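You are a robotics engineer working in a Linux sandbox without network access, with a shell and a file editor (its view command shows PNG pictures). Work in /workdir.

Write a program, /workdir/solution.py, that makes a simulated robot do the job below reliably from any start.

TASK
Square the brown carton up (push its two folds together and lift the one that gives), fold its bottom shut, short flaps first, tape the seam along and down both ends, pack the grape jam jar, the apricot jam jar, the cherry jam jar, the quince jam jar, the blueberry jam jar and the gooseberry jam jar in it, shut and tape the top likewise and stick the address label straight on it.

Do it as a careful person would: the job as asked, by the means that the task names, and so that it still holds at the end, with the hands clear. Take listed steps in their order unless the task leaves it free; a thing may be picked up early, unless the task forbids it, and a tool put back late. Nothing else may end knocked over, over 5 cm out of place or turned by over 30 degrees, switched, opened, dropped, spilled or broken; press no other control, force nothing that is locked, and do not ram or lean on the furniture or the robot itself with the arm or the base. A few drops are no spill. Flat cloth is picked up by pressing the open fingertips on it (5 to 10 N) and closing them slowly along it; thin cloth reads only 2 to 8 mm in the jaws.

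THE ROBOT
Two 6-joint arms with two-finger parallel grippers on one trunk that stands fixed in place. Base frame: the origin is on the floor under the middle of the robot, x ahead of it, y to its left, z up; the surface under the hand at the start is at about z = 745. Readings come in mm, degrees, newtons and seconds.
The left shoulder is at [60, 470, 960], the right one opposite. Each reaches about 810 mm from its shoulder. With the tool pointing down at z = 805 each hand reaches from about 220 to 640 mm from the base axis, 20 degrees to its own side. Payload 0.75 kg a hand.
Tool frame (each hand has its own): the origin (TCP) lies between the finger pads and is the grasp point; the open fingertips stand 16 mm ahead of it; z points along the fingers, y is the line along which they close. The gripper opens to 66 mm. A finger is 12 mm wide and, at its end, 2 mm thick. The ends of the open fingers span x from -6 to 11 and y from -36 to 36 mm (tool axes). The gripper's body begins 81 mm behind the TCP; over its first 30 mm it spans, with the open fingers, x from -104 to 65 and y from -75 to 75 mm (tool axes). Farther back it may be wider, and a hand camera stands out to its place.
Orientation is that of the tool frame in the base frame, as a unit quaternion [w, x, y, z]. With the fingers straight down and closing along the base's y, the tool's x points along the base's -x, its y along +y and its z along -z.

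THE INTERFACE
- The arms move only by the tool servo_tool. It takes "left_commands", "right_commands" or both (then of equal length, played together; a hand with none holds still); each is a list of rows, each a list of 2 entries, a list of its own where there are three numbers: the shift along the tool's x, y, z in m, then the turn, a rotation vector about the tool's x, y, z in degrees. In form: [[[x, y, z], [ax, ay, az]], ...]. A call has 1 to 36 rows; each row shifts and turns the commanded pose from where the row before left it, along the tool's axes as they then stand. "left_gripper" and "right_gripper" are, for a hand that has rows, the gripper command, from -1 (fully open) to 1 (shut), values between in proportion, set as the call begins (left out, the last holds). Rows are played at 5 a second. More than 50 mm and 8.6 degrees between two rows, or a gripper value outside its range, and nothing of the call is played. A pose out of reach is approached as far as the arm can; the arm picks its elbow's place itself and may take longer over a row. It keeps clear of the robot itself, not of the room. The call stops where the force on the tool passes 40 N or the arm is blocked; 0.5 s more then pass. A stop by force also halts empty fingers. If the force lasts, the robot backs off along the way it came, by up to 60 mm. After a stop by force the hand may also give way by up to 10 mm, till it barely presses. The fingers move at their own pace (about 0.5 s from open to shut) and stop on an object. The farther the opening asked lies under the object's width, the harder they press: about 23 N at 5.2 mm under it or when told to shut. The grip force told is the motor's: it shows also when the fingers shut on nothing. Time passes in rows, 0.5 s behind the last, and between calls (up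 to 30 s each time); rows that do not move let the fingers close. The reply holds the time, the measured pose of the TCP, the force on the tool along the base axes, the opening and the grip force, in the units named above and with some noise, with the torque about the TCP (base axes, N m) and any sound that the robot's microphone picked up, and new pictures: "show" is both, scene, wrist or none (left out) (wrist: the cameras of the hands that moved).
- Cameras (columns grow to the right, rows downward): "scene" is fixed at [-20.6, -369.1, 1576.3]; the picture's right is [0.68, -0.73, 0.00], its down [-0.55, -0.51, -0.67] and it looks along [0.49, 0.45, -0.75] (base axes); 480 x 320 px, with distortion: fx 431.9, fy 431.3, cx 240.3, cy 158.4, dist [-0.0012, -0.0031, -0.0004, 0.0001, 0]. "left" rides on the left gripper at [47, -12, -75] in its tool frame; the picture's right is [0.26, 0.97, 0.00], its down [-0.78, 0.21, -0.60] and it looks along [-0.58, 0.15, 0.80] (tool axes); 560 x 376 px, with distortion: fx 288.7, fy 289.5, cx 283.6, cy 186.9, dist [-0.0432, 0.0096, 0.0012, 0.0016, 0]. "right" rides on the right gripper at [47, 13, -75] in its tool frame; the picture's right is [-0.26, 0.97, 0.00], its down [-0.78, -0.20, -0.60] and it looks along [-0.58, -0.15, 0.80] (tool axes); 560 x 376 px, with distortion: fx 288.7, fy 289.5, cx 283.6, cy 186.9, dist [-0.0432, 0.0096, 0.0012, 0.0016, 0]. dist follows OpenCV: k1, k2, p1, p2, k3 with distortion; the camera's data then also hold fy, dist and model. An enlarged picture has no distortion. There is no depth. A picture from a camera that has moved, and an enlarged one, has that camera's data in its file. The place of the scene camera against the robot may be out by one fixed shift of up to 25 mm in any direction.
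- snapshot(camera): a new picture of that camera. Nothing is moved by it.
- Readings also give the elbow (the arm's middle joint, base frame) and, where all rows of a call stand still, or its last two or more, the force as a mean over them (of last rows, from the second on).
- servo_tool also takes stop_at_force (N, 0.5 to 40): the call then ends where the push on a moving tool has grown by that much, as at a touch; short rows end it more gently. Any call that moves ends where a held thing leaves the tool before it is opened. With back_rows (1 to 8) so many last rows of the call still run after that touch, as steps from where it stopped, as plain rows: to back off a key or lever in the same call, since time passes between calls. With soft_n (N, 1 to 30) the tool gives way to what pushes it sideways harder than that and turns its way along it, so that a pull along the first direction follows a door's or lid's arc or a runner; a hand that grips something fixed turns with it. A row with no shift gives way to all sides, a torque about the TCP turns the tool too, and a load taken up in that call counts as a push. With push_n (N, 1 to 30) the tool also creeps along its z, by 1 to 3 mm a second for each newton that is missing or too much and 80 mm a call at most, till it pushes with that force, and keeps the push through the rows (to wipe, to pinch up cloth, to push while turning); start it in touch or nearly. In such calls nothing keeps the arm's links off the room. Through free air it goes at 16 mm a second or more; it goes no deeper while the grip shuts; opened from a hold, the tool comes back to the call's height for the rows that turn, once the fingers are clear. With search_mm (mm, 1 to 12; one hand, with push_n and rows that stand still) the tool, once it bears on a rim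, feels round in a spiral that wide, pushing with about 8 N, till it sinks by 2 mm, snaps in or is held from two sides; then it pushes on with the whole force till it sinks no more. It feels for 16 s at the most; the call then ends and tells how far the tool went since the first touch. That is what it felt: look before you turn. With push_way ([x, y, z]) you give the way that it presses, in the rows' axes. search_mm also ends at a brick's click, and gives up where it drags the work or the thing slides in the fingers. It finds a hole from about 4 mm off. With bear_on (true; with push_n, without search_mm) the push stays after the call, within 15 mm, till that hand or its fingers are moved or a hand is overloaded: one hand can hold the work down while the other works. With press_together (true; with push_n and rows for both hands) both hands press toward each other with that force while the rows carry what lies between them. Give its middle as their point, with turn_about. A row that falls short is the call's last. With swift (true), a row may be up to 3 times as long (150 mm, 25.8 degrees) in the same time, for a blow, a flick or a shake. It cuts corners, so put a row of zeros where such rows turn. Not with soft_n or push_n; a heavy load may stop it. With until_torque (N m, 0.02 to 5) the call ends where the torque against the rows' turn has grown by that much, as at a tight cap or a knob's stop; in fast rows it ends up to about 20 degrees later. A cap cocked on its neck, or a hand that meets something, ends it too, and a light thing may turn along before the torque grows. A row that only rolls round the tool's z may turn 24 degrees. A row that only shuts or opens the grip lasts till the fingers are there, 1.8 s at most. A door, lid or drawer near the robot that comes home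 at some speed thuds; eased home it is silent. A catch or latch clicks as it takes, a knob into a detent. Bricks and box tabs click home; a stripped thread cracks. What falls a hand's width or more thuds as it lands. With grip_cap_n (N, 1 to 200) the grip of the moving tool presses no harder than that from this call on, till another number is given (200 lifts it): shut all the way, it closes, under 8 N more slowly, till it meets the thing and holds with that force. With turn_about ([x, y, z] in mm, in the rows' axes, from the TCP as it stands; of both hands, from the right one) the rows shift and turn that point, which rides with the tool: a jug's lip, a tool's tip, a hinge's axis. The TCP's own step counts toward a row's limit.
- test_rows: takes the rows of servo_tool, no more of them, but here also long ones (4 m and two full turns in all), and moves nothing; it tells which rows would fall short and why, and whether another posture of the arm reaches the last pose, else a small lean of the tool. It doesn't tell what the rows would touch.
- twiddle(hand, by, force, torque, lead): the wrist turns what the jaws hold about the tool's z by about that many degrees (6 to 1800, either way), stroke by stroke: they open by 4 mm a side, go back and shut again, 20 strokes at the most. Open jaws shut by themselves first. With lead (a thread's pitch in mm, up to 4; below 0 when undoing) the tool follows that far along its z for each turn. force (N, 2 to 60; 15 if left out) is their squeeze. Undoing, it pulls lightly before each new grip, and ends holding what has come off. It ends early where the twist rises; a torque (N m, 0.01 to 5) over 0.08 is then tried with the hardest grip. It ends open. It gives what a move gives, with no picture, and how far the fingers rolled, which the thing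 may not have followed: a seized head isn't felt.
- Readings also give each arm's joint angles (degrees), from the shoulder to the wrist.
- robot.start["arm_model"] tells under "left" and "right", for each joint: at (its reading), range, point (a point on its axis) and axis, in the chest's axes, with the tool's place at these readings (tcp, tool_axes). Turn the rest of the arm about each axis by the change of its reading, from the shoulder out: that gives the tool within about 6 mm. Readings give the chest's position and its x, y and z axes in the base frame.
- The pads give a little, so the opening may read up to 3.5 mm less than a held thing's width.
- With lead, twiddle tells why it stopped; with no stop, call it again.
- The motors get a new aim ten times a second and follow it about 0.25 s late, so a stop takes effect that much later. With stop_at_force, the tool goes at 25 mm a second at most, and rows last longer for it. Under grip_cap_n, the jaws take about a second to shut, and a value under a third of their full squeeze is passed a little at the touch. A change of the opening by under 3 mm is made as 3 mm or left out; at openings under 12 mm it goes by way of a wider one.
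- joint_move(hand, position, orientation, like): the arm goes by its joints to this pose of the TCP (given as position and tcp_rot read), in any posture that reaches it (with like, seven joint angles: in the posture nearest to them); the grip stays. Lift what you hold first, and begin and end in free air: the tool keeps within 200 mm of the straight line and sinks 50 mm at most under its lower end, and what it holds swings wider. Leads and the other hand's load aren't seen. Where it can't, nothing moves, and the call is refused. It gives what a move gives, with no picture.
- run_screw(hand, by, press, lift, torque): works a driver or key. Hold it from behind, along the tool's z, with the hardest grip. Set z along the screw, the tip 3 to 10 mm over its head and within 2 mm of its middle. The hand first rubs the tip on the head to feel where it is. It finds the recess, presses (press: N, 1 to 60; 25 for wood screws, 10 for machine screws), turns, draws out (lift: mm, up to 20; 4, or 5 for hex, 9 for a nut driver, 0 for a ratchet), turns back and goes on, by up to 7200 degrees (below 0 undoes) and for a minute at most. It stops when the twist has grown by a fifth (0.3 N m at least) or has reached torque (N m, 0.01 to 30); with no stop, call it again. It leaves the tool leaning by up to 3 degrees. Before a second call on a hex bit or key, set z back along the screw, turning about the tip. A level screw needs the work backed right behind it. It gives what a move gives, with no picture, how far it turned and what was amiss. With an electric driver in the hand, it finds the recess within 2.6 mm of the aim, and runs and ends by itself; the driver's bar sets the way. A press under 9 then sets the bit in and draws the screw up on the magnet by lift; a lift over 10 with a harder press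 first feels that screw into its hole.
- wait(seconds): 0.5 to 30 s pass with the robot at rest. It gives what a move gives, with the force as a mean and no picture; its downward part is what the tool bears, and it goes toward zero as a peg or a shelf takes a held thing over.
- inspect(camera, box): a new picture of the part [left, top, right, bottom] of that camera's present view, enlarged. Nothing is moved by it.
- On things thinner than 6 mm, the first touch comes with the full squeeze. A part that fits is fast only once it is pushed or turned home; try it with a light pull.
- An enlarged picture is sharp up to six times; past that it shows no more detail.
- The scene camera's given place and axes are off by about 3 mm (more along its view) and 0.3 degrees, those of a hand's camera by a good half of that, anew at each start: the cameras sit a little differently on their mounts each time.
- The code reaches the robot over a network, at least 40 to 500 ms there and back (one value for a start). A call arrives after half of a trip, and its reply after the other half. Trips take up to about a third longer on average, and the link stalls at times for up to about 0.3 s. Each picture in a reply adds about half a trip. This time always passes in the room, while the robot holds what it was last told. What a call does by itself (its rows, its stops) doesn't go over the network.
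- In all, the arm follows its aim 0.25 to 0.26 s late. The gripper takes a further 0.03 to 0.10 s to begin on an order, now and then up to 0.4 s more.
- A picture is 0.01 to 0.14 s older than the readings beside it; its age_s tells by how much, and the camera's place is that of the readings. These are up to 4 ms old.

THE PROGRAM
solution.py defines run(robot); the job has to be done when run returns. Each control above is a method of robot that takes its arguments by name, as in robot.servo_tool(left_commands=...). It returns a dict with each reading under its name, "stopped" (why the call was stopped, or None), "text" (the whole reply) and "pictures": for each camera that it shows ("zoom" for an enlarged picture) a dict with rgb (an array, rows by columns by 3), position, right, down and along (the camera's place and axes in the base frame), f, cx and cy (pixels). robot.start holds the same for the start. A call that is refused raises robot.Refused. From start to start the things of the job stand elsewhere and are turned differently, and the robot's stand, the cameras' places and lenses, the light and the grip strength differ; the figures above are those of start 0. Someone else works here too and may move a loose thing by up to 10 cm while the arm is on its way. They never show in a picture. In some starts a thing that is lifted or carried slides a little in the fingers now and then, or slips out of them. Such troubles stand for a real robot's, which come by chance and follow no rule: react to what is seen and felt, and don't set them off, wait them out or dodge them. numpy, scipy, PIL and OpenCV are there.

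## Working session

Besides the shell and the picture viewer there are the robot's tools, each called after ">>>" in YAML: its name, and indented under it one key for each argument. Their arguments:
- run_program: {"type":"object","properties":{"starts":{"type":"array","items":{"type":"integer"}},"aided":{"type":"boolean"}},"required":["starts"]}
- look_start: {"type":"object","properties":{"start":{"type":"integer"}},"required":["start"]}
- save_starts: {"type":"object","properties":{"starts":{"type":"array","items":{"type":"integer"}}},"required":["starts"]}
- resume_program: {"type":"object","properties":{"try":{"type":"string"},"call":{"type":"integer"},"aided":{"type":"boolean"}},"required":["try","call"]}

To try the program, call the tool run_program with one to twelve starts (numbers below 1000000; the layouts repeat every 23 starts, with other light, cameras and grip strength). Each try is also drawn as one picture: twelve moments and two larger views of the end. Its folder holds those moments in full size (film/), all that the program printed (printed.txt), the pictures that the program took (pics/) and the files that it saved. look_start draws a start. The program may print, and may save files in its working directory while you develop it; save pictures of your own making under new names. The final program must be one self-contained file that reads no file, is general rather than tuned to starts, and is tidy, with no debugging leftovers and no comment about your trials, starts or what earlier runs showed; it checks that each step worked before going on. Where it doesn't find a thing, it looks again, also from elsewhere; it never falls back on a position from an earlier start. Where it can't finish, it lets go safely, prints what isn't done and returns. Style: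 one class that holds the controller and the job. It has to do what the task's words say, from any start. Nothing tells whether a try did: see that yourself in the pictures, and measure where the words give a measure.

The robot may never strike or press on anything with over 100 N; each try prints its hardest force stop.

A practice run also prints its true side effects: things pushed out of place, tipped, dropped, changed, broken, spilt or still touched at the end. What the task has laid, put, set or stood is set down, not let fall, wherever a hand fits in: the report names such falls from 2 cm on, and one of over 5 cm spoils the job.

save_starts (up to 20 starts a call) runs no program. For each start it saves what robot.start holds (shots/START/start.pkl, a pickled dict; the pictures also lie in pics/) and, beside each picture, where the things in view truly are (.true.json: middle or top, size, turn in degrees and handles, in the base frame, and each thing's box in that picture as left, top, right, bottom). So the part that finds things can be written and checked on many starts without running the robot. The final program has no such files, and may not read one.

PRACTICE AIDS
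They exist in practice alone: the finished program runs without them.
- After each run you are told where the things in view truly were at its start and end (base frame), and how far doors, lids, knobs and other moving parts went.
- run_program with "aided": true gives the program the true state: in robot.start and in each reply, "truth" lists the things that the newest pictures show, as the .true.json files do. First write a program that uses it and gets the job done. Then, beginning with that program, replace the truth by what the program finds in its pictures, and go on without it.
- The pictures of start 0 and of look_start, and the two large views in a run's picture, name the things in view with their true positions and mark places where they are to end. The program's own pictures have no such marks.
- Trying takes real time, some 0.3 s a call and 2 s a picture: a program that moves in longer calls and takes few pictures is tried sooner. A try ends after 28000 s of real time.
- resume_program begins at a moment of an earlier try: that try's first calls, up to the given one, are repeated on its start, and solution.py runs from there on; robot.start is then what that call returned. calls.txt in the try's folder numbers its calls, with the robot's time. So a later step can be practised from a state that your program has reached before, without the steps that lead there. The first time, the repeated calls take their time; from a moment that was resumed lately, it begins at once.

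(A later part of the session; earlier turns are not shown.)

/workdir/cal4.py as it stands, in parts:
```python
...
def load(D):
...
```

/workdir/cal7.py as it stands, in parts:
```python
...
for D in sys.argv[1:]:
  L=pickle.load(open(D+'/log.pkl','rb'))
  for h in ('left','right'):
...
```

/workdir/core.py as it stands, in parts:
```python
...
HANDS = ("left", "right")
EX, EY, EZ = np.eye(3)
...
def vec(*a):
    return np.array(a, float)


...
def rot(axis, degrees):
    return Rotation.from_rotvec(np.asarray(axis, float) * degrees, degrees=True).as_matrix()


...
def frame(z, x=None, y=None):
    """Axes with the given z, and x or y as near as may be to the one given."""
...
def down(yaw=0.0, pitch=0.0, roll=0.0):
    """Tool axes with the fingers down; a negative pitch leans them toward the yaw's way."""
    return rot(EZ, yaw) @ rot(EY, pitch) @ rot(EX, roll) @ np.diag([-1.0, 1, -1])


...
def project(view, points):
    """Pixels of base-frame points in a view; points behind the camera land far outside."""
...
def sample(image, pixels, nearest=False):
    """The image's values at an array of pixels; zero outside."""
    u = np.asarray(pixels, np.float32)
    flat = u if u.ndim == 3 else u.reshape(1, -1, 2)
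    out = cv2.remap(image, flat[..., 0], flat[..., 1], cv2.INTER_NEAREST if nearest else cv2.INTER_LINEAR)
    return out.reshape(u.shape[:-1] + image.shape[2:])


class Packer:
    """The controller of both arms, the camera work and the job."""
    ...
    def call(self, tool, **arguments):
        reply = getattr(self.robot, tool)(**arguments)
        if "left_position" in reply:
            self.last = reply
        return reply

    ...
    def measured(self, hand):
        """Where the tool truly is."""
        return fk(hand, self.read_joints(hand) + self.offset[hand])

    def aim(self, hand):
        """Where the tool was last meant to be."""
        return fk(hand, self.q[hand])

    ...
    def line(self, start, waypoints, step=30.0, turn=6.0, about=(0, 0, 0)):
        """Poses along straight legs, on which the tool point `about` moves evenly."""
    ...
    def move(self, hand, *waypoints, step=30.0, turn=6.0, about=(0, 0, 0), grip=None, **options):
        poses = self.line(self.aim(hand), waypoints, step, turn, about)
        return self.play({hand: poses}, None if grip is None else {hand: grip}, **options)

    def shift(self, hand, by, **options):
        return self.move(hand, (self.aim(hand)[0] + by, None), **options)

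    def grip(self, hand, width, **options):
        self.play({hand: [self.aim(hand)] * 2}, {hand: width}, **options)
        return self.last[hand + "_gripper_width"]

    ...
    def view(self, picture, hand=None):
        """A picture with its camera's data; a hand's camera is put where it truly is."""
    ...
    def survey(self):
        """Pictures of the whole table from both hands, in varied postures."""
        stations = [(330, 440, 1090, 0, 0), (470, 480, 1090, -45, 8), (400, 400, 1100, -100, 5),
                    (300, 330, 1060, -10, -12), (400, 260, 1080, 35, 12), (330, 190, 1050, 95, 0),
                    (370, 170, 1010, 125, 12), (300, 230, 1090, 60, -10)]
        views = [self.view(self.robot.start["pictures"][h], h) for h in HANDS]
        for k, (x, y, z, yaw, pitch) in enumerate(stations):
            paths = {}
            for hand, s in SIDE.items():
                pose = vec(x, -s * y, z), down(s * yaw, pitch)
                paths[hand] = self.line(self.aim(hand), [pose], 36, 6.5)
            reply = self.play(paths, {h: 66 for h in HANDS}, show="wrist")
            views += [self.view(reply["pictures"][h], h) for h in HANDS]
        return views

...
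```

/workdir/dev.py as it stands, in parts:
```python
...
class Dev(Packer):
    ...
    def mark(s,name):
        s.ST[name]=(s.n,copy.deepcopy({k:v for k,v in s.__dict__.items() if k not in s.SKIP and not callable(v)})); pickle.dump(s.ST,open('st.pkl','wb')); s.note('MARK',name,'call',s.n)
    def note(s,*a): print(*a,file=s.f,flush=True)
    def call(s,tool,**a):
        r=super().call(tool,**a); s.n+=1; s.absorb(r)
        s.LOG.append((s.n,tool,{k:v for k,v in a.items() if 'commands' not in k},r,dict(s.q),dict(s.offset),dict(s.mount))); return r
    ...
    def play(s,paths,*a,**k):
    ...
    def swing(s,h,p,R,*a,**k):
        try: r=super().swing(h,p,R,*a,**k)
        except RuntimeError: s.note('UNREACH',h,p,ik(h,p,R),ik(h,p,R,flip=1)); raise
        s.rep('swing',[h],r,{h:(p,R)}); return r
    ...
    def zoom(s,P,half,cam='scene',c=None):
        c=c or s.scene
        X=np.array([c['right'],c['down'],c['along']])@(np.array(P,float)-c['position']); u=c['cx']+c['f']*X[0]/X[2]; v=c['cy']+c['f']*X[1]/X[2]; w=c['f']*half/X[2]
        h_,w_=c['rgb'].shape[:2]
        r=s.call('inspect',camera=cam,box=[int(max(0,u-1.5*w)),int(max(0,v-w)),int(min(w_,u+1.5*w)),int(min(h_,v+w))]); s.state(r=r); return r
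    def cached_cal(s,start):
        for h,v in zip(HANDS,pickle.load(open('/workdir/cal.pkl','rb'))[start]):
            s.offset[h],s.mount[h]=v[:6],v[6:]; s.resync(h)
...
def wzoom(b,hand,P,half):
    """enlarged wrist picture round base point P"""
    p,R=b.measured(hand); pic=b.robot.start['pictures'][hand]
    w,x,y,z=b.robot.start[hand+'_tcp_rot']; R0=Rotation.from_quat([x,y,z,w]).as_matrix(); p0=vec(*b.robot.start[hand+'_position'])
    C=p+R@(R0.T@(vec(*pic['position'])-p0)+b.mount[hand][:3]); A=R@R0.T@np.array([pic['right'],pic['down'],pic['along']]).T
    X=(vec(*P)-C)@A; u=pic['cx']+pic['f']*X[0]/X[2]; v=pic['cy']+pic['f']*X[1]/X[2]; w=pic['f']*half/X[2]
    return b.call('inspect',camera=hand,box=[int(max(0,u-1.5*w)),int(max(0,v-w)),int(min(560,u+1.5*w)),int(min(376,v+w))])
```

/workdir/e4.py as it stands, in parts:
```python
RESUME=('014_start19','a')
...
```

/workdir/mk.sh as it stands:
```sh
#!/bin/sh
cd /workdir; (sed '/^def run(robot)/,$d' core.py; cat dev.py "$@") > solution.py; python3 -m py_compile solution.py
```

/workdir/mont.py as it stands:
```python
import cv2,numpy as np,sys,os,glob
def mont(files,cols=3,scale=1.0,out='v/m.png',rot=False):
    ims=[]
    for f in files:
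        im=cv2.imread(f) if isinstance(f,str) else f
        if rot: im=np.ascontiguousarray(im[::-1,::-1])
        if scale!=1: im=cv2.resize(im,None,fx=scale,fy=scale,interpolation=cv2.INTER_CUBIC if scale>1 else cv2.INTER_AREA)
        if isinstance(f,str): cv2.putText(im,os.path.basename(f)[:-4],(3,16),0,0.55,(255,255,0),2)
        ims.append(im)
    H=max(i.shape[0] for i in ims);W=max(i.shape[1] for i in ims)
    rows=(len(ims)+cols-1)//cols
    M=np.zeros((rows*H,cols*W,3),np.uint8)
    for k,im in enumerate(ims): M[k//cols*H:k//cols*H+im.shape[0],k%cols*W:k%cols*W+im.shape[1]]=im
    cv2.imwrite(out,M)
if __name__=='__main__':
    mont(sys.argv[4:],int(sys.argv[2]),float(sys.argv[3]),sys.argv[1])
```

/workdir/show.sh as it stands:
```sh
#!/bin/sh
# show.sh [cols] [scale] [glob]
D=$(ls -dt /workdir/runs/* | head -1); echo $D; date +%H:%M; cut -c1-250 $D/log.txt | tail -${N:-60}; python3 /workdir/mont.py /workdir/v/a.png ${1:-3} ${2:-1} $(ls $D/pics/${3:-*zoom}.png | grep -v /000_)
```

>>> resume_program:
  try: "014_start19"
  call: 7
  aided: true

```text
start 19: the program ran to its end; ended at 65 s after 16 calls; force stops 0; side effects: jam carton left is still touched; picture: runs/015_start19/film.png
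truly, at the start (base frame, mm): grape jam jar middle [599.0, 369.0, 783.0], turned 124.0 degrees; brown carton inside top [440.0, -54.0, 818.0], turned 89.0 degrees; apricot jam jar middle [559.0, 449.0, 783.0], turned 102.0 degrees; cherry jam jar middle [520.0, 330.0, 783.0], turned 136.0 degrees; quince jam jar middle [480.0, 410.0, 783.0], turned 111.0 degrees; blueberry jam jar middle [441.0, 291.0, 783.0], turned 116.0 degrees; gooseberry jam jar middle [401.0, 371.0, 783.0], turned 128.0 degrees; address label middle [484.0, -235.0, 820.0], turned -90.0 degrees; brown carton back top flap middle [317.0, 88.0, 756.0], turned to 0.0 degrees (shut 90.0, open 0.0); brown carton front top flap middle [314.0, -51.0, 747.0], turned to 0.0 degrees (shut 90.0, open 0.0); brown carton back wall middle [401.0, 87.0, 756.0], turned to 178.0 degrees (shut 90.0, open 0.0); brown carton left top flap middle [317.0, -82.0, 753.0], turned to 0.0 degrees (shut 90.0, open 0.0); brown carton left wall middle [397.0, -83.0, 753.0], turned to 2.0 degrees (shut 90.0, open 0.0); brown carton right wall middle [401.0, 117.0, 749.0], turned to 2.0 degrees (shut 90.0, open 0.0); brown carton back bottom flap middle [484.0, 85.0, 756.0], turned to 0.0 degrees (shut 90.0, open 0.0); brown carton front bottom flap middle [481.0, -55.0, 747.0], turned to 0.0 degrees (shut 90.0, open 0.0)
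truly, at the end (base frame, mm): brown carton middle [354.0, -68.0, 747.0], turned 87.0 degrees; grape jam jar middle [599.0, 369.0, 783.0], turned 124.0 degrees; brown carton inside top [396.0, -71.0, 819.0], turned 87.0 degrees; apricot jam jar middle [559.0, 449.0, 783.0], turned 102.0 degrees; cherry jam jar middle [520.0, 330.0, 783.0], turned 136.0 degrees; quince jam jar middle [480.0, 410.0, 783.0], turned 111.0 degrees; blueberry jam jar middle [441.0, 291.0, 783.0], turned 116.0 degrees; gooseberry jam jar middle [401.0, 371.0, 783.0], turned 128.0 degrees; address label middle [484.0, -235.0, 820.0], turned -90.0 degrees; brown carton left wall middle [352.0, -111.0, 789.0], turned to 33.1 degrees (shut 90.0, open 0.0); brown carton back wall middle [360.0, 49.0, 827.0], turned to 146.9 degrees (shut 90.0, open 0.0); brown carton left top flap middle [272.0, -106.0, 789.0], turned to 0.4 degrees (shut 90.0, open 0.0); brown carton left bottom flap middle [431.0, -114.0, 788.0], turned to 1.5 degrees (shut 90.0, open 0.0); brown carton right wall middle [362.0, 91.0, 785.0], turned to 33.1 degrees (shut 90.0, open 0.0); brown carton back bottom flap middle [444.0, 44.0, 827.0], turned to 0.0 degrees (shut 90.0, open 0.0); brown carton back top flap middle [276.0, 53.0, 827.0], turned to 0.5 degrees (shut 90.0, open 0.0)
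truly, parts that move: brown carton back top flap turns from 90 (shut) to 0 (open) degrees: 0 at the start, 0 to 0.5 on the way, 0.5 at the end; brown carton front top flap turns from 90 (shut) to 0 (open) degrees: 0 at the start, 0 to 0 on the way, 0 at the end; brown carton back wall turns from 90 (shut) to 0 (open) degrees: 178 at the start, 97.7 to 178 on the way, 146.9 at the end; brown carton left top flap turns from 90 (shut) to 0 (open) degrees: 0 at the start, 0 to 0.4 on the way, 0.4 at the end; brown carton left wall turns from 90 (shut) to 0 (open) degrees: 2 at the start, 2 to 82.3 on the way, 33.1 at the end; brown carton right wall turns from 90 (shut) to 0 (open) degrees: 2 at the start, 2 to 82.3 on the way, 33.1 at the end; brown carton back bottom flap turns from 90 (shut) to 0 (open) degrees: 0 at the start, 0 to 0 on the way, 0 at the end; brown carton front bottom flap turns from 90 (shut) to 0 (open) degrees: 0 at the start, -0.7 to 0.1 on the way, 0.1 at the end
```

```bash
cd /workdir && ./show.sh 3 1; head -12 runs/014_start19/calls.txt | cut -c1-150
```

```text
/workdir/runs/015_start19
01:04
8 play t19 |l [370 193 781] e[1 1 -1] r[0 0 0] F[0 0 -1] w0 |r [344 -194 775] e[1 0 1] r[0 0 0] F[3 2 -1] w0
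9 play t22 |l [369 182 765] e[1 2 -1] r[0 0 0] F[0 1 -1] w0 |r [342 -184 758] e[-1 -2 -1] r[0 0 0] F[-3 -2 -1] w0
10 play t25 |l [373 182 765] e[6 18 -4] r[1 1 1] F[-6 16 4] w0 |r [347 -181 757] e[2 -15 -2] r[-1 0 -1] F[-8 -18 8] w0
   STATE  kbf=0 kw=178 fbf=0 inside:[395, -73, 818] y86.0 tNone lbf=0 ltf=0.4 lw=2 rbf=-0 rw=2
11 play t29 |l [378 182 776] e[10 24 -10] r[2 0 2] F[1 15 -3] w0 |r [347 -180 757] e[3 -14 -3] r[-1 0 -1] F[-6 -15 4] w0
   STATE  kbf=0 kw=173.7 fbf=0 inside:[397, -72, 818] y85.0 tNone lbf=0.1 ltf=0.4 lw=6.3 rbf=-0 rw=6.3
12 play t32 |l [376 178 804] e[8 17 -5] r[1 1 2] F[-4 11 -1] w0 |r [349 -182 757] e[5 -8 -2] r[-1 0 -1] F[1 -4 -1] w0
   STATE  kbf=0 kw=168.6 fbf=0 inside:[397, -76, 824] y86.0 tNone lbf=0.8 ltf=0.4 lw=11.4 rbf=-0 rw=11.4
13 play t34 |l [372 163 831] e[5 8 0] r[1 0 1] F[-1 6 3] w0 |r [347 -183 759] e[3 -3 -1] r[0 0 0] F[4 -1 1] w0
   STATE  kbf=0 kw=149.7 fbf=-0.7 inside:[397, -73, 820] y87.0 tNone lbf=2.6 ltf=0.4 lw=30.3 rbf=-0 rw=30.3
14 play t37 |l [371 151 851] e[5 6 0] r[0 0 0] F[0 4 0] w0 |r [347 -183 759] e[3 -3 0] r[0 0 0] F[3 -1 0] w0
   STATE  kbf=0 kw=140.6 fbf=-0.7 inside:[397, -73, 820] y86.0 tNone lbf=2.6 ltf=0.4 lw=39.4 rbf=-0 rw=39.4
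15 play t39 |l [371 132 869] e[6 4 1] r[0 0 1] F[5 0 1] w0 |r [346 -183 758] e[3 -3 -1] r[0 0 0] F[2 -1 0] w0
   STATE  kbf=0 kw=128.8 fbf=-0.1 inside:[397, -72, 820] y86.0 tNone lbf=3.1 ltf=0.4 lw=51.2 rbf=-0 rw=51.2
16 play t42 |l [370 113 883] e[7 5 0] r[0 0 1] F[1 3 0] w0 |r [346 -183 758] e[3 -4 -1] r[0 0 0] F[2 -2 0] w0
   STATE  kbf=0 kw=118.9 fbf=0.1 inside:[397, -72, 820] y86.0 tNone lbf=3.3 ltf=0.4 lw=61.1 rbf=-0 rw=61.1
17 play t44 |l [367 90 894] e[5 4 2] r[0 0 1] F[-1 3 0] w0 |r [346 -183 758] e[3 -4 -1] r[0 0 0] F[2 -1 -1] w0
   STATE  kbf=0 kw=108.4 fbf=0.1 inside:[396, -71, 820] y87.0 tNone lbf=2.7 ltf=0.4 lw=71.6 rbf=-0 rw=71.6
18 play t47 |l [366 66 900] e[5 3 1] r[0 0 0] F[1 2 1] w0 |r [347 -183 758] e[3 -4 -1] r[0 0 0] F[2 -2 -1] w0
   STATE  kbf=0 ktf=0.5 kw=97.7 inside:[396, -71, 820] y87.0 tNone lbf=3 ltf=0.4 lw=82.3 rbf=-0 rw=82.3
   STATE  carton:[354, -69, 748] y87.0 t1 kw=97.7 inside:[396, -71, 820] y87.0 tNone lbf=3 ltf=0.4 lw=82.3 rbf=-0 rtf=-0 rw=82.3
MARK b call 19
20 play t50 |l [365 93 899] e[2 1 0] r[0 0 0] F[2 2 -2] w0
   STATE  carton:[353, -69, 751] y87.0 t1 kw=111.4 inside:[395, -73, 822] y87.0 tNone lbf=1.7 ltf=0.4 lw=68.6 rbf=-0 rtf=-0 rw=68.6
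21 play t53 |l [366 120 900] e[1 -2 1] r[0 0 0] F[7 -5 0] w0
   STATE  carton:[354, -69, 747] y87.0 t0 kbf=0 ktf=0.5 kw=146.9 inside:[396, -71, 818] y87.0 tNone lbf=1.5 ltf=0.4 lw=33.1 rw=33.1
   STATE  carton:[354, -68, 747] y87.0 t0 kbf=0 ktf=0.5 kw=146.9 inside:[396, -71, 819] y87.0 tNone lbf=1.5 ltf=0.4 lw=33.1 rw=33.1
   STATE  carton:[354, -68, 747] y87.0 t0 kbf=0 ktf=0.5 kw=146.9 inside:[396, -71, 819] y87.0 tNone lbf=1.5 ltf=0.4 lw=33.1 rw=33.1
1 1.6 s joint_move
2 3.9 s joint_move
3 6.1 s servo_tool
4 9.3 s servo_tool
5 13.0 s servo_tool
6 15.5 s servo_tool
7 16.0 s snapshot
8 18.9 s servo_tool
9 22.0 s servo_tool
10 24.4 s servo_tool
11 26.8 s servo_tool
12 29.2 s servo_tool
```

View /workdir/v/a.png

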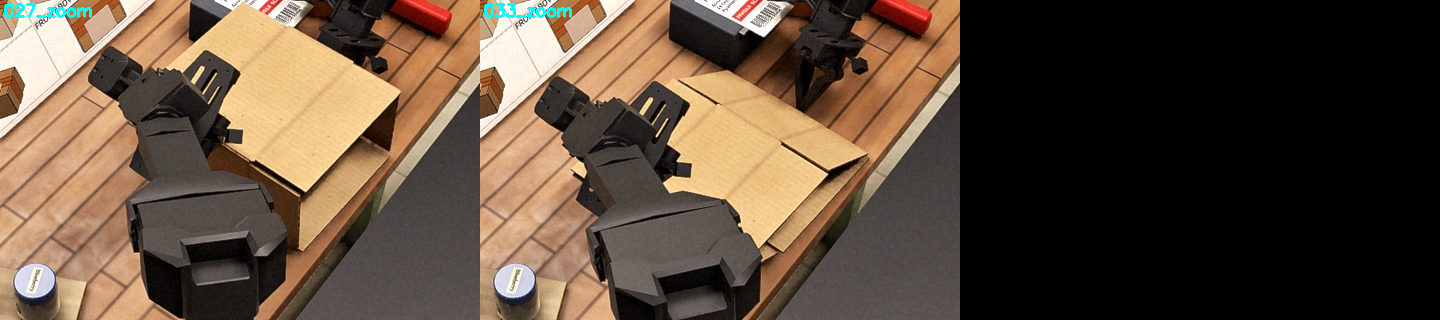

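```bash
cd /workdir
python3 - <<'EOF'
import json,glob
for s in range(23):
    T={}
    for f in glob.glob(f'shots/{s}/pics/*.true.json'):
        for t in json.load(open(f))['things']: T[t['name']]=t
    g=T.get('red tape gun'); l=T.get('address label'); i=T.get('brown carton inside')
    J=[t['centre'][:2] for n,t in T.items() if 'jar' in n]
    import numpy as np
    J=np.array(J)
    print(s,'ins',i and (i['top'][:2],i['yaw']),'lab',l and (l['centre'][:2],l['yaw']),'gun',g and (g['centre'][:2],g['yaw'],g.get('handles')),'jars',len(J),J.mean(0).round() if len(J) else '',J.min(0) if len(J) else '')
EOF
grep -h -o '"name": "red tape gun[^}]*}' -r shots | head -2
```

```text
0 ins ([342.0, -8.0], 10.0) lab ([489.0, -284.0], -91.0) gun None jars 6 [412. 316.] [348. 221.]
1 ins ([314.0, -72.0], 11.0) lab ([441.0, -212.0], -96.0) gun None jars 6 [476. 420.] [379. 330.]
2 ins ([304.0, -100.0], 1.0) lab ([406.0, -248.0], -79.0) gun None jars 7 [488. 353.] [389. 279.]
3 ins ([331.0, -66.0], -17.0) lab ([484.0, -313.0], -103.0) gun None jars 6 [320. 320.] [231. 273.]
4 ins ([317.0, -5.0], 0.0) lab ([443.0, -176.0], -87.0) gun None jars 6 [446. 382.] [347. 301.]
5 ins ([295.0, -126.0], -3.0) lab ([411.0, -288.0], -122.0) gun None jars 7 [343. 227.] [246. 156.]
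6 ins ([323.0, 109.0], -70.0) lab ([466.0, -175.0], -91.0) gun None jars 6 [434. 436.] [336. 352.]
7 ins ([378.0, 31.0], -23.0) lab ([519.0, -188.0], -123.0) gun None jars 6 [522. 390.] [427. 330.]
8 ins ([320.0, 14.0], -2.0) lab ([421.0, -208.0], -81.0) gun None jars 7 [470. 428.] [416. 336.]
9 ins ([301.0, 116.0], -94.0) lab ([457.0, -231.0], -81.0) gun None jars 6 [453. 393.] [355. 306.]
10 ins ([377.0, -12.0], -6.0) lab ([454.0, -177.0], -103.0) gun None jars 7 [444. 297.] [352. 244.]
11 ins ([318.0, 4.0], 13.0) lab ([474.0, -202.0], -107.0) gun None jars 6 [425. 357.] [345. 258.]
12 ins ([352.0, -116.0], 10.0) lab ([486.0, -261.0], -81.0) gun None jars 6 [480. 352.] [402. 253.]
13 ins ([378.0, -135.0], -7.0) lab ([535.0, -354.0], -97.0) gun None jars 7 [482. 224.] [383. 139.]
14 ins ([384.0, -197.0], 8.0) lab ([452.0, -357.0], -95.0) gun None jars 7 [471. 237.] [376. 143.]
15 ins ([345.0, -134.0], -6.0) lab ([426.0, -372.0], -74.0) gun None jars 7 [406. 256.] [326. 158.]
16 ins ([371.0, -70.0], 1.0) lab ([451.0, -249.0], -68.0) gun None jars 7 [373. 378.] [275. 308.]
17 ins ([409.0, -74.0], 11.0) lab ([568.0, -232.0], -96.0) gun None jars 6 [557. 334.] [467. 285.]
18 ins ([313.0, -35.0], 10.0) lab ([442.0, -208.0], -106.0) gun None jars 6 [389. 425.] [282. 372.]
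19 ins ([440.0, -54.0], 89.0) lab ([484.0, -235.0], -90.0) gun None jars 6 [500. 370.] [401. 291.]
20 ins ([374.0, -104.0], -10.0) lab ([477.0, -307.0], -92.0) gun None jars 7 [448. 297.] [359. 251.]
21 ins ([397.0, -95.0], 3.0) lab ([468.0, -266.0], -96.0) gun None jars 6 [468. 190.] [380. 143.]
22 ins ([379.0, -137.0], 1.0) lab ([525.0, -324.0], -77.0) gun None jars 6 [441. 272.] [364. 177.]
```

```bash
cd /workdir && cat >> dev.py <<'EOF'
def tip(d,P,t,x):
    t=np.radians(t); z=d*np.sin(t)-EZ*np.cos(t); R=frame(z,x=x); return P-16*z,R
def both(b,l,r,step=30,**k): return b.play({'left':b.line(b.aim('left'),l,step),'right':b.line(b.aim('right'),r,step)},**k)
def cam_at(hand,P,dist,az,el):
    """tool pose with the camera dist from P, looking along azimuth az, el degrees down; P lies 18 deg above the picture's middle"""
    d=rot(EZ,az)@rot(EY,el)@EX
    R=down(az,-(90-el)+20); return vec(*P)-dist*d-R@vec(47,-12*(1 if hand=='left' else -1),-75),R
EOF
cat > e5.py <<'EOF'
def job(b):
    b.cached_cal(19)
    b.swing('right',vec(400,-450,1050),down(0,0)); b.call('snapshot',camera='right')
    g=b.T['red tape gun']; b.note(g); G=vec(*g['centre']); Rg=rot(EZ,g['yaw'])
    H=G+Rg@vec(110,20,0)
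    for P,dist,az,el,half in ((G,330,0,88,130),(H,190,0,88,70),(H,230,-80,30,60),(H,230,-60,55,60),(H,230,60,40,60),(G-Rg@vec(80,20,0),230,-70,40,70)):
        try:
            b.swing('right',*cam_at('right',P,dist,az,el)); wzoom(b,'right',P,half)
        except Exception as e: b.note('fail',az,el,e)
    b.swing('left',*cam_at('left',vec(680,0,880),330,-10,25)); b.call('snapshot',camera='left')
EOF
./mk.sh e5.py
```

```text
(no output)
```

>>> run_program:
  starts: [19]
  aided: true

```text
start 19: the program ran to its end; ended at 24 s after 16 calls; force stops 0; side effects: none; picture: runs/016_start19/film.png
truly, at the start (base frame, mm): grape jam jar middle [599.0, 369.0, 783.0], turned 124.0 degrees; brown carton inside top [440.0, -54.0, 818.0], turned 89.0 degrees; apricot jam jar middle [559.0, 449.0, 783.0], turned 102.0 degrees; cherry jam jar middle [520.0, 330.0, 783.0], turned 136.0 degrees; quince jam jar middle [480.0, 410.0, 783.0], turned 111.0 degrees; blueberry jam jar middle [441.0, 291.0, 783.0], turned 116.0 degrees; gooseberry jam jar middle [401.0, 371.0, 783.0], turned 128.0 degrees; address label middle [484.0, -235.0, 820.0], turned -90.0 degrees; brown carton back top flap middle [317.0, 88.0, 756.0], turned to 0.0 degrees (shut 90.0, open 0.0); brown carton front top flap middle [314.0, -51.0, 747.0], turned to 0.0 degrees (shut 90.0, open 0.0); brown carton back wall middle [401.0, 87.0, 756.0], turned to 178.0 degrees (shut 90.0, open 0.0); brown carton left top flap middle [317.0, -82.0, 753.0], turned to 0.0 degrees (shut 90.0, open 0.0); brown carton left wall middle [397.0, -83.0, 753.0], turned to 2.0 degrees (shut 90.0, open 0.0); brown carton right wall middle [401.0, 117.0, 749.0], turned to 2.0 degrees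 (shut 90.0, open 0.0); brown carton back bottom flap middle [484.0, 85.0, 756.0], turned to 0.0 degrees (shut 90.0, open 0.0); brown carton front bottom flap middle [481.0, -55.0, 747.0], turned to 0.0 degrees (shut 90.0, open 0.0)
truly, at the end (base frame, mm): grape jam jar middle [599.0, 369.0, 783.0], turned 124.0 degrees; brown carton inside top [440.0, -54.0, 818.0], turned 89.0 degrees; apricot jam jar middle [559.0, 449.0, 783.0], turned 102.0 degrees; cherry jam jar middle [520.0, 330.0, 783.0], turned 136.0 degrees; quince jam jar middle [480.0, 410.0, 783.0], turned 111.0 degrees; blueberry jam jar middle [441.0, 291.0, 783.0], turned 116.0 degrees; gooseberry jam jar middle [401.0, 371.0, 783.0], turned 128.0 degrees; address label middle [484.0, -235.0, 820.0], turned -90.0 degrees; red tape gun middle [430.0, -385.0, 774.0], turned 0.0 degrees; label feeder middle [510.0, -235.0, 782.0], turned -90.0 degrees; brown carton back bottom flap middle [484.0, 85.0, 756.0], turned to 0.0 degrees (shut 90.0, open 0.0); brown carton back wall middle [401.0, 87.0, 756.0], turned to 178.0 degrees (shut 90.0, open 0.0); brown carton left top flap middle [317.0, -82.0, 753.0], turned to 0.0 degrees (shut 90.0, open 0.0); brown carton front bottom flap middle [481.0, -55.0, 747.0], turned to 0.0 degrees (shut 90.0, open 0.0); brown carton left wall middle [397.0, -83.0, 753.0], turned to 2.0 degrees (shut 90.0, open 0.0); brown carton left bottom flap middle [477.0, -85.0, 753.0], turned to 0.0 degrees (shut 90.0, open 0.0)
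truly, parts that move: brown carton back top flap turns from 90 (shut) to 0 (open) degrees: 0 at the start, 0 to 0 on the way, 0 at the end; brown carton front top flap turns from 90 (shut) to 0 (open) degrees: 0 at the start, 0 to 0 on the way, 0 at the end; brown carton back wall turns from 90 (shut) to 0 (open) degrees: 178 at the start, 178 to 178 on the way, 178 at the end; brown carton left top flap turns from 90 (shut) to 0 (open) degrees: 0 at the start, 0 to 0 on the way, 0 at the end; brown carton left wall turns from 90 (shut) to 0 (open) degrees: 2 at the start, 2 to 2 on the way, 2 at the end; brown carton right wall turns from 90 (shut) to 0 (open) degrees: 2 at the start, 2 to 2 on the way, 2 at the end; brown carton back bottom flap turns from 90 (shut) to 0 (open) degrees: 0 at the start, 0 to 0 on the way, 0 at the end; brown carton front bottom flap turns from 90 (shut) to 0 (open) degrees: 0 at the start, 0 to 0 on the way, 0 at the end
```

```bash
cd /workdir && ./show.sh 3 1
```

```text
/workdir/runs/016_start19
01:05
1 swing t2 |r [403 -449 1050] e[3 1 0] r[0 0 0] F[10 2 4] w66
{'name': 'red tape gun', 'centre': [430.0, -385.0, 774.0], 'size': [307.0, 125.0, 58.0], 'yaw': 0.0, 'tilt': 0, 'foot_top_z': [745.0, 803.0], 'handles': [[337.0, -402.0, 774.0]]}
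3 swing t4 |r [438 -399 1020] e[-2 -2 2] r[0 0 0] F[-11 -3 -5] w66
5 swing t7 |r [554 -380 883] e[-1 -3 5] r[0 0 0] F[-18 -3 0] w66
7 swing t10 |r [509 -255 856] e[1 -1 -6] r[0 1 0] F[15 11 -4] w66
9 swing t12 |r [498 -311 899] e[2 2 -3] r[0 0 0] F[12 6 -1] w66
11 swing t16 |r [504 -454 879] e[3 1 -2] r[0 0 0] F[10 -1 -3] w66
13 swing t20 |r [308 -316 880] e[3 1 -1] r[0 0 0] F[6 4 -3] w66
15 swing t23 |l [470 51 1003] e[-2 2 3] r[0 0 0] F[-6 10 -1] w66
```

View /workdir/v/a.png

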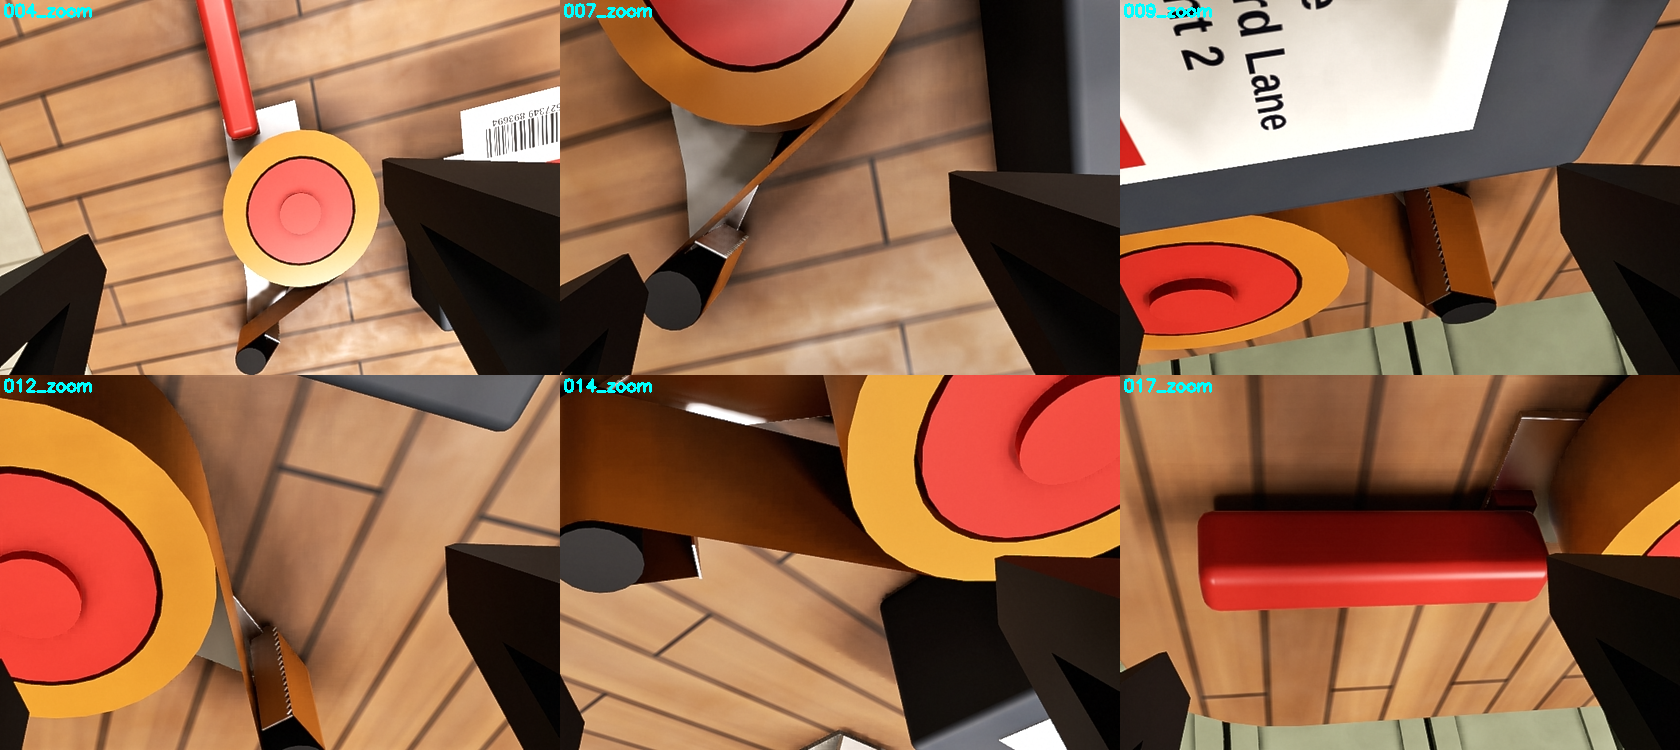

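```bash
cd /workdir && cat > ana.py <<'EOF'
import pickle,sys,glob
from core import *
np.set_printoptions(precision=1,suppress=True,linewidth=200)
class R0: pass
def load(run):
    """list of (call, name, view) for all pictures of a run"""
    out=[]
    for n,tool,a,r,q,off,mount in pickle.load(open(glob.glob(f'/workdir/runs/{run}*')[0]+'/log.pkl','rb')):
        if 'left_position' in r: last=r
        for name,pic in (r.get('pictures') or {}).items():
            hand=a.get('camera') if name=='zoom' else name
            b=Packer.__new__(Packer); b.last=last; b.offset=off; b.mount=mount
            out.append((n,name,b.view(pic,hand if hand in HANDS else None),r))
    return out
def ortho(v,o,ax,ay,xr,yr,s,grid=10):
    x,y=np.meshgrid(np.arange(xr[0],xr[1],1/s),np.arange(yr[1],yr[0],-1/s))
    im=sample(v['rgb'],project(v,o+x[...,None]*ax+y[...,None]*ay))[...,::-1].copy()
    if grid:
        ov=im.copy()
        for gx in range(int(np.ceil(xr[0]/grid))*grid,int(xr[1]),grid):
            u=int((gx-xr[0])*s); cv2.line(ov,(u,0),(u,im.shape[0]),(255,255,0),1)
            if gx%(2*grid)==0: cv2.putText(im,str(gx),(u+1,10),0,0.35,(255,255,255),1)
        for gy in range(int(np.ceil(yr[0]/grid))*grid,int(yr[1]),grid):
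            u=int((yr[1]-gy)*s); cv2.line(ov,(0,u),(im.shape[1],u),(255,255,0),1)
            if gy%(2*grid)==0: cv2.putText(im,str(gy),(1,u-1),0,0.35,(255,255,255),1)
        im=cv2.addWeighted(im,0.75,ov,0.25,0)
    return im
EOF
python3 - <<'EOF'
from ana import *
V=load('016')
print([(n,k) for n,k,v,r in V])
a=ortho(V[1][2],vec(337,-402,799),EX,EY,(-80,270),(-50,100),3.5)
b=ortho(V[2][2],vec(337,-402,799),EX,EY,(150,260),(-30,60),7)
bo=V[-1][2]['rgb'][::-1,::-1,::-1]
o=np.zeros((525+630,1330,3),np.uint8); o[:525,:1225]=a; o[525:,:770]=b; o[525:525+376,770:]=bo
cv2.imwrite('v/a.png',o)
EOF
```

```text
[(2, 'right'), (4, 'zoom'), (6, 'zoom'), (8, 'zoom'), (10, 'zoom'), (12, 'zoom'), (14, 'zoom'), (16, 'left')]
```

View /workdir/v/a.png

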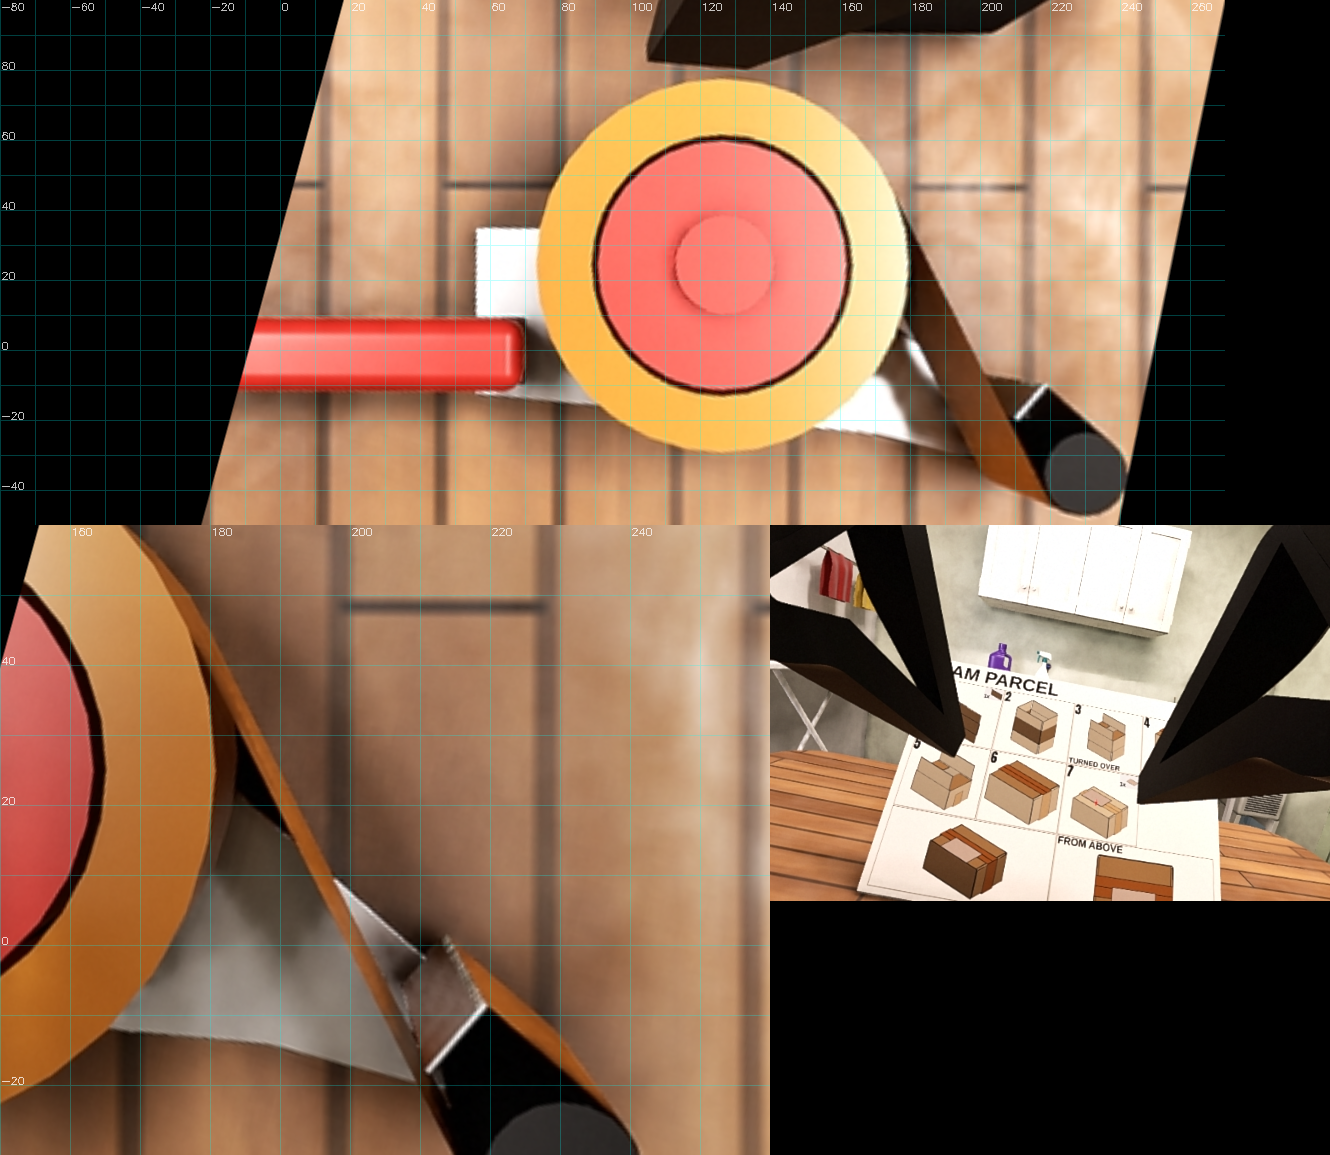

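```bash
cd /workdir
cat > e5.py <<'EOF'
ROLLER=vec(230,-35,0)
def gun_axes(s,psi):
    X=-np.cos(np.radians(psi))*EZ+np.sin(np.radians(psi))*s; Z=np.cross(EZ,s); return np.c_[X,np.cross(Z,X),Z]
def gstate(b,cam='scene'):
    b.T.pop('red tape gun',0); r=b.call('snapshot',camera=cam); g=b.T.get('red tape gun')
    if g:
        p,R=b.measured('right'); Rg=R@b.gR.T; o=p-Rg@b.gp
        b.note('   GUN handle err',(vec(*g['handles'][0])-o)@Rg,'centre',(vec(*g['centre'])-o)@Rg,g['yaw'],g['tilt'],[ (k,v) for k,v in g.items() if k not in('name','centre','size','yaw','tilt','foot_top_z','handles','box')],[t for t in r['truth'] if 'tape' in t['name'] and 'gun' not in t['name']])
def job(b):
    b.cached_cal(19)
    G=vec(337,-402,774); Rg=np.eye(3); b.gp=vec(40,0,-4); b.gR=down(0,-30)
    pose=lambda o,Rg:(o+Rg@b.gp,Rg@b.gR)
    at=lambda P,Rg:pose(P-Rg@ROLLER,Rg)
    p,R=pose(G,Rg)
    b.swing('right',p-90*R[:,2],R); b.move('right',(p-40*R[:,2],R),grip=50); b.move('right',(p,R),step=10); gstate(b,'right')
    b.grip('right',0); gstate(b,'right'); b.mark('g')
    b.shift('right',40*EZ,step=5); gstate(b,'right')
    b.move('right',pose(vec(250,-300,1000),Rg)); gstate(b,'right'); gstate(b)
    s=EY
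    b.move('right',at(vec(400,-120,820),gun_axes(s,20)),step=20,turn=4); gstate(b,'right');gstate(b)
    b.swing('left',vec(400,150,800),down(90,0)); b.move('left',(vec(400,150,771),None),step=5)
    b.mark('v')
    b.move('right',at(vec(400,-120,775),gun_axes(s,20)),step=5); b.zoom((400,-100,800),110)
    b.move('right',at(vec(400,-120,762),gun_axes(s,20)),step=2); b.zoom((400,-100,800),110); gstate(b,'right')
    for y in (-100,-70,-40):
        b.move('right',at(vec(400,y,764),gun_axes(s,20)),step=5); b.zoom((400,-100,800),110); gstate(b,'right')
    b.move('right',at(vec(400,-10,800),gun_axes(s,20)),step=5); b.zoom((400,-60,800),110); gstate(b,'right')
    b.mark('l')
EOF
./mk.sh e5.py
```

```text
(no output)
```

>>> run_program:
  starts: [19]
  aided: true

```text
start 19: the program ran to its end; ended at 62 s after 34 calls; force stops 0; side effects: jam carton back is still touched; jam tape gun is still touched; picture: runs/017_start19/film.png
truly, at the start (base frame, mm): grape jam jar middle [599.0, 369.0, 783.0], turned 124.0 degrees; brown carton inside top [440.0, -54.0, 818.0], turned 89.0 degrees; apricot jam jar middle [559.0, 449.0, 783.0], turned 102.0 degrees; cherry jam jar middle [520.0, 330.0, 783.0], turned 136.0 degrees; quince jam jar middle [480.0, 410.0, 783.0], turned 111.0 degrees; blueberry jam jar middle [441.0, 291.0, 783.0], turned 116.0 degrees; gooseberry jam jar middle [401.0, 371.0, 783.0], turned 128.0 degrees; address label middle [484.0, -235.0, 820.0], turned -90.0 degrees; brown carton back top flap middle [317.0, 88.0, 756.0], turned to 0.0 degrees (shut 90.0, open 0.0); brown carton front top flap middle [314.0, -51.0, 747.0], turned to 0.0 degrees (shut 90.0, open 0.0); brown carton back wall middle [401.0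, 87.0, 756.0], turned to 178.0 degrees (shut 90.0, open 0.0); brown carton left top flap middle [317.0, -82.0, 753.0], turned to 0.0 degrees (shut 90.0, open 0.0); brown carton left wall middle [397.0, -83.0, 753.0], turned to 2.0 degrees (shut 90.0, open 0.0); brown carton right wall middle [401.0, 117.0, 749.0], turned to 2.0 degrees (shut 90.0, open 0.0); brown carton back bottom flap middle [484.0, 85.0, 756.0], turned to 0.0 degrees (shut 90.0, open 0.0); brown carton front bottom flap middle [481.0, -55.0, 747.0], turned to 0.0 degrees (shut 90.0, open 0.0)
truly, at the end (base frame, mm): grape jam jar middle [599.0, 369.0, 783.0], turned 124.0 degrees; brown carton inside top [440.0, -54.0, 819.0], turned 89.0 degrees; apricot jam jar middle [559.0, 449.0, 783.0], turned 102.0 degrees; cherry jam jar middle [520.0, 330.0, 783.0], turned 136.0 degrees; quince jam jar middle [480.0, 410.0, 783.0], turned 111.0 degrees; blueberry jam jar middle [441.0, 291.0, 783.0], turned 116.0 degrees; gooseberry jam jar middle [401.0, 371.0, 783.0], turned 128.0 degrees; address label middle [484.0, -235.0, 820.0], turned -90.0 degrees; brown carton right wall middle [401.0, 117.0, 749.0], turned to 2.0 degrees (shut 90.0, open 0.0); brown carton back wall middle [401.0, 87.0, 755.0], turned to 178.0 degrees (shut 90.0, open 0.0); red tape gun middle [404.0, -106.0, 908.0], turned 83.0 degrees; brown carton right bottom flap middle [481.0, 115.0, 749.0], turned to -0.0 degrees (shut 90.0, open 0.0); brown carton back top flap middle [317.0, 88.0, 755.0], turned to 0.0 degrees (shut 90.0, open 0.0); brown carton back bottom flap middle [484.0, 85.0, 755.0], turned to 0.0 degrees (shut 90.0, open 0.0); brown carton left wall middle [397.0, -83.0, 754.0], turned to 2.0 degrees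 (shut 90.0, open 0.0); brown carton front top flap middle [314.0, -52.0, 747.0], turned to 0.0 degrees (shut 90.0, open 0.0)
truly, parts that move: brown carton back top flap turns from 90 (shut) to 0 (open) degrees: 0 at the start, 0 to 0 on the way, 0 at the end; brown carton front top flap turns from 90 (shut) to 0 (open) degrees: 0 at the start, 0 to 0 on the way, 0 at the end; brown carton back wall turns from 90 (shut) to 0 (open) degrees: 178 at the start, 178 to 178 on the way, 178 at the end; brown carton left top flap turns from 90 (shut) to 0 (open) degrees: 0 at the start, 0 to 0 on the way, 0 at the end; brown carton left wall turns from 90 (shut) to 0 (open) degrees: 2 at the start, 2 to 2 on the way, 2 at the end; brown carton right wall turns from 90 (shut) to 0 (open) degrees: 2 at the start, 2 to 2 on the way, 2 at the end; brown carton back bottom flap turns from 90 (shut) to 0 (open) degrees: 0 at the start, 0 to 0 on the way, 0 at the end; brown carton front bottom flap turns from 90 (shut) to 0 (open) degrees: 0 at the start, 0 to 0 on the way, 0 at the end
```

```bash
cd /workdir && ./show.sh 3 1 | grep -v STATE
```

```text
/workdir/runs/017_start19
01:09
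1 swing t3 |r [334 -399 848] e[2 3 0] r[0 0 0] F[6 4 0] w66
2 play t6 |r [356 -401 804] e[-1 1 -1] r[0 0 0] F[1 2 -3] w50
3 play t8 |r [376 -401 769] e[-1 1 -1] r[0 0 0] F[-1 0 -4] w50
   GUN handle err [ 1.  -0.8  1.1] centre [93.8 16.8  1.3] 0.0 0 [] []
5 play t11 |r [377 -401 770] e[0 1 0] r[0 0 0] F[1 0 0] w22
   GUN handle err [0.  3.4 0.5] centre [94.  18.6  0.5] -1.0 0 [] []
MARK g call 6
7 play t15 |r [375 -403 806] e[-2 -1 -4] r[0 1 0] F[2 0 -4] w22
   GUN handle err [0.4 2.3 3.1] centre [93.4 19.7 -1.8] 0.0 4 [] []
9 play t18 |r [287 -300 994] e[-3 0 -2] r[0 1 0] F[-2 0 -7] w22
   GUN handle err [-0.4  0.3  5.8] centre [91.8 18.5 -6.7] 0.0 9 [] []
   GUN handle err [-0.4  0.3  5.8] centre [91.8 18.5 -6.7] 0.0 9 [] []
13 play t31 |r [402 -220 977] e[-2 -2 -9] r[-1 1 -1] F[-3 -2 -8] w22
   GUN handle err [-4.2 -2.7  4.3] centre [ 88.3  14.  -10.4] 68.0 97 [] []
   GUN handle err [-4.2 -2.7  4.3] centre [ 88.3  14.  -10.4] 68.0 97 [] []
16 swing t35 |l [401 153 803] e[1 3 3] r[0 0 0] F[-7 8 2] w66
17 play t37 |l [401 151 771] e[1 1 0] r[0 0 0] F[3 0 0] w66
MARK v call 17
18 play t41 |r [408 -211 963] e[4 7 21] r[2 -3 0] F[1 -1 11] w22
20 play t44 |r [411 -207 962] e[7 11 33] r[2 -5 1] F[-4 1 22] w22
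   GUN handle err [-3.6 -3.1  0.4] centre [89.8 13.9 -5.4] 72.0 98 [] []
23 play t48 |r [410 -189 956] e[6 9 25] r[1 -4 1] F[-1 0 15] w22
   GUN handle err [-5.2 -3.1 -1.1] centre [88.7 13.4 -5. ] 76.0 96 [] []
26 play t52 |r [400 -161 933] e[-4 7 2] r[1 0 1] F[0 5 -3] w22
   GUN handle err [-4.3 -2.1 -0.4] centre [89.3 13.5 -5.6] 82.0 93 [] []
29 play t56 |r [406 -138 932] e[2 -1 2] r[1 0 -1] F[2 2 -1] w22
   GUN handle err [-4.5 -3.6  0.3] centre [88.7 12.9 -4.6] 81.0 93 [] []
32 play t61 |r [404 -110 958] e[0 -2 -8] r[-1 1 0] F[0 0 -5] w22
   GUN handle err [-4.3 -2.   0.3] centre [89.  12.8 -4.9] 83.0 92 [] []
MARK l call 34
```

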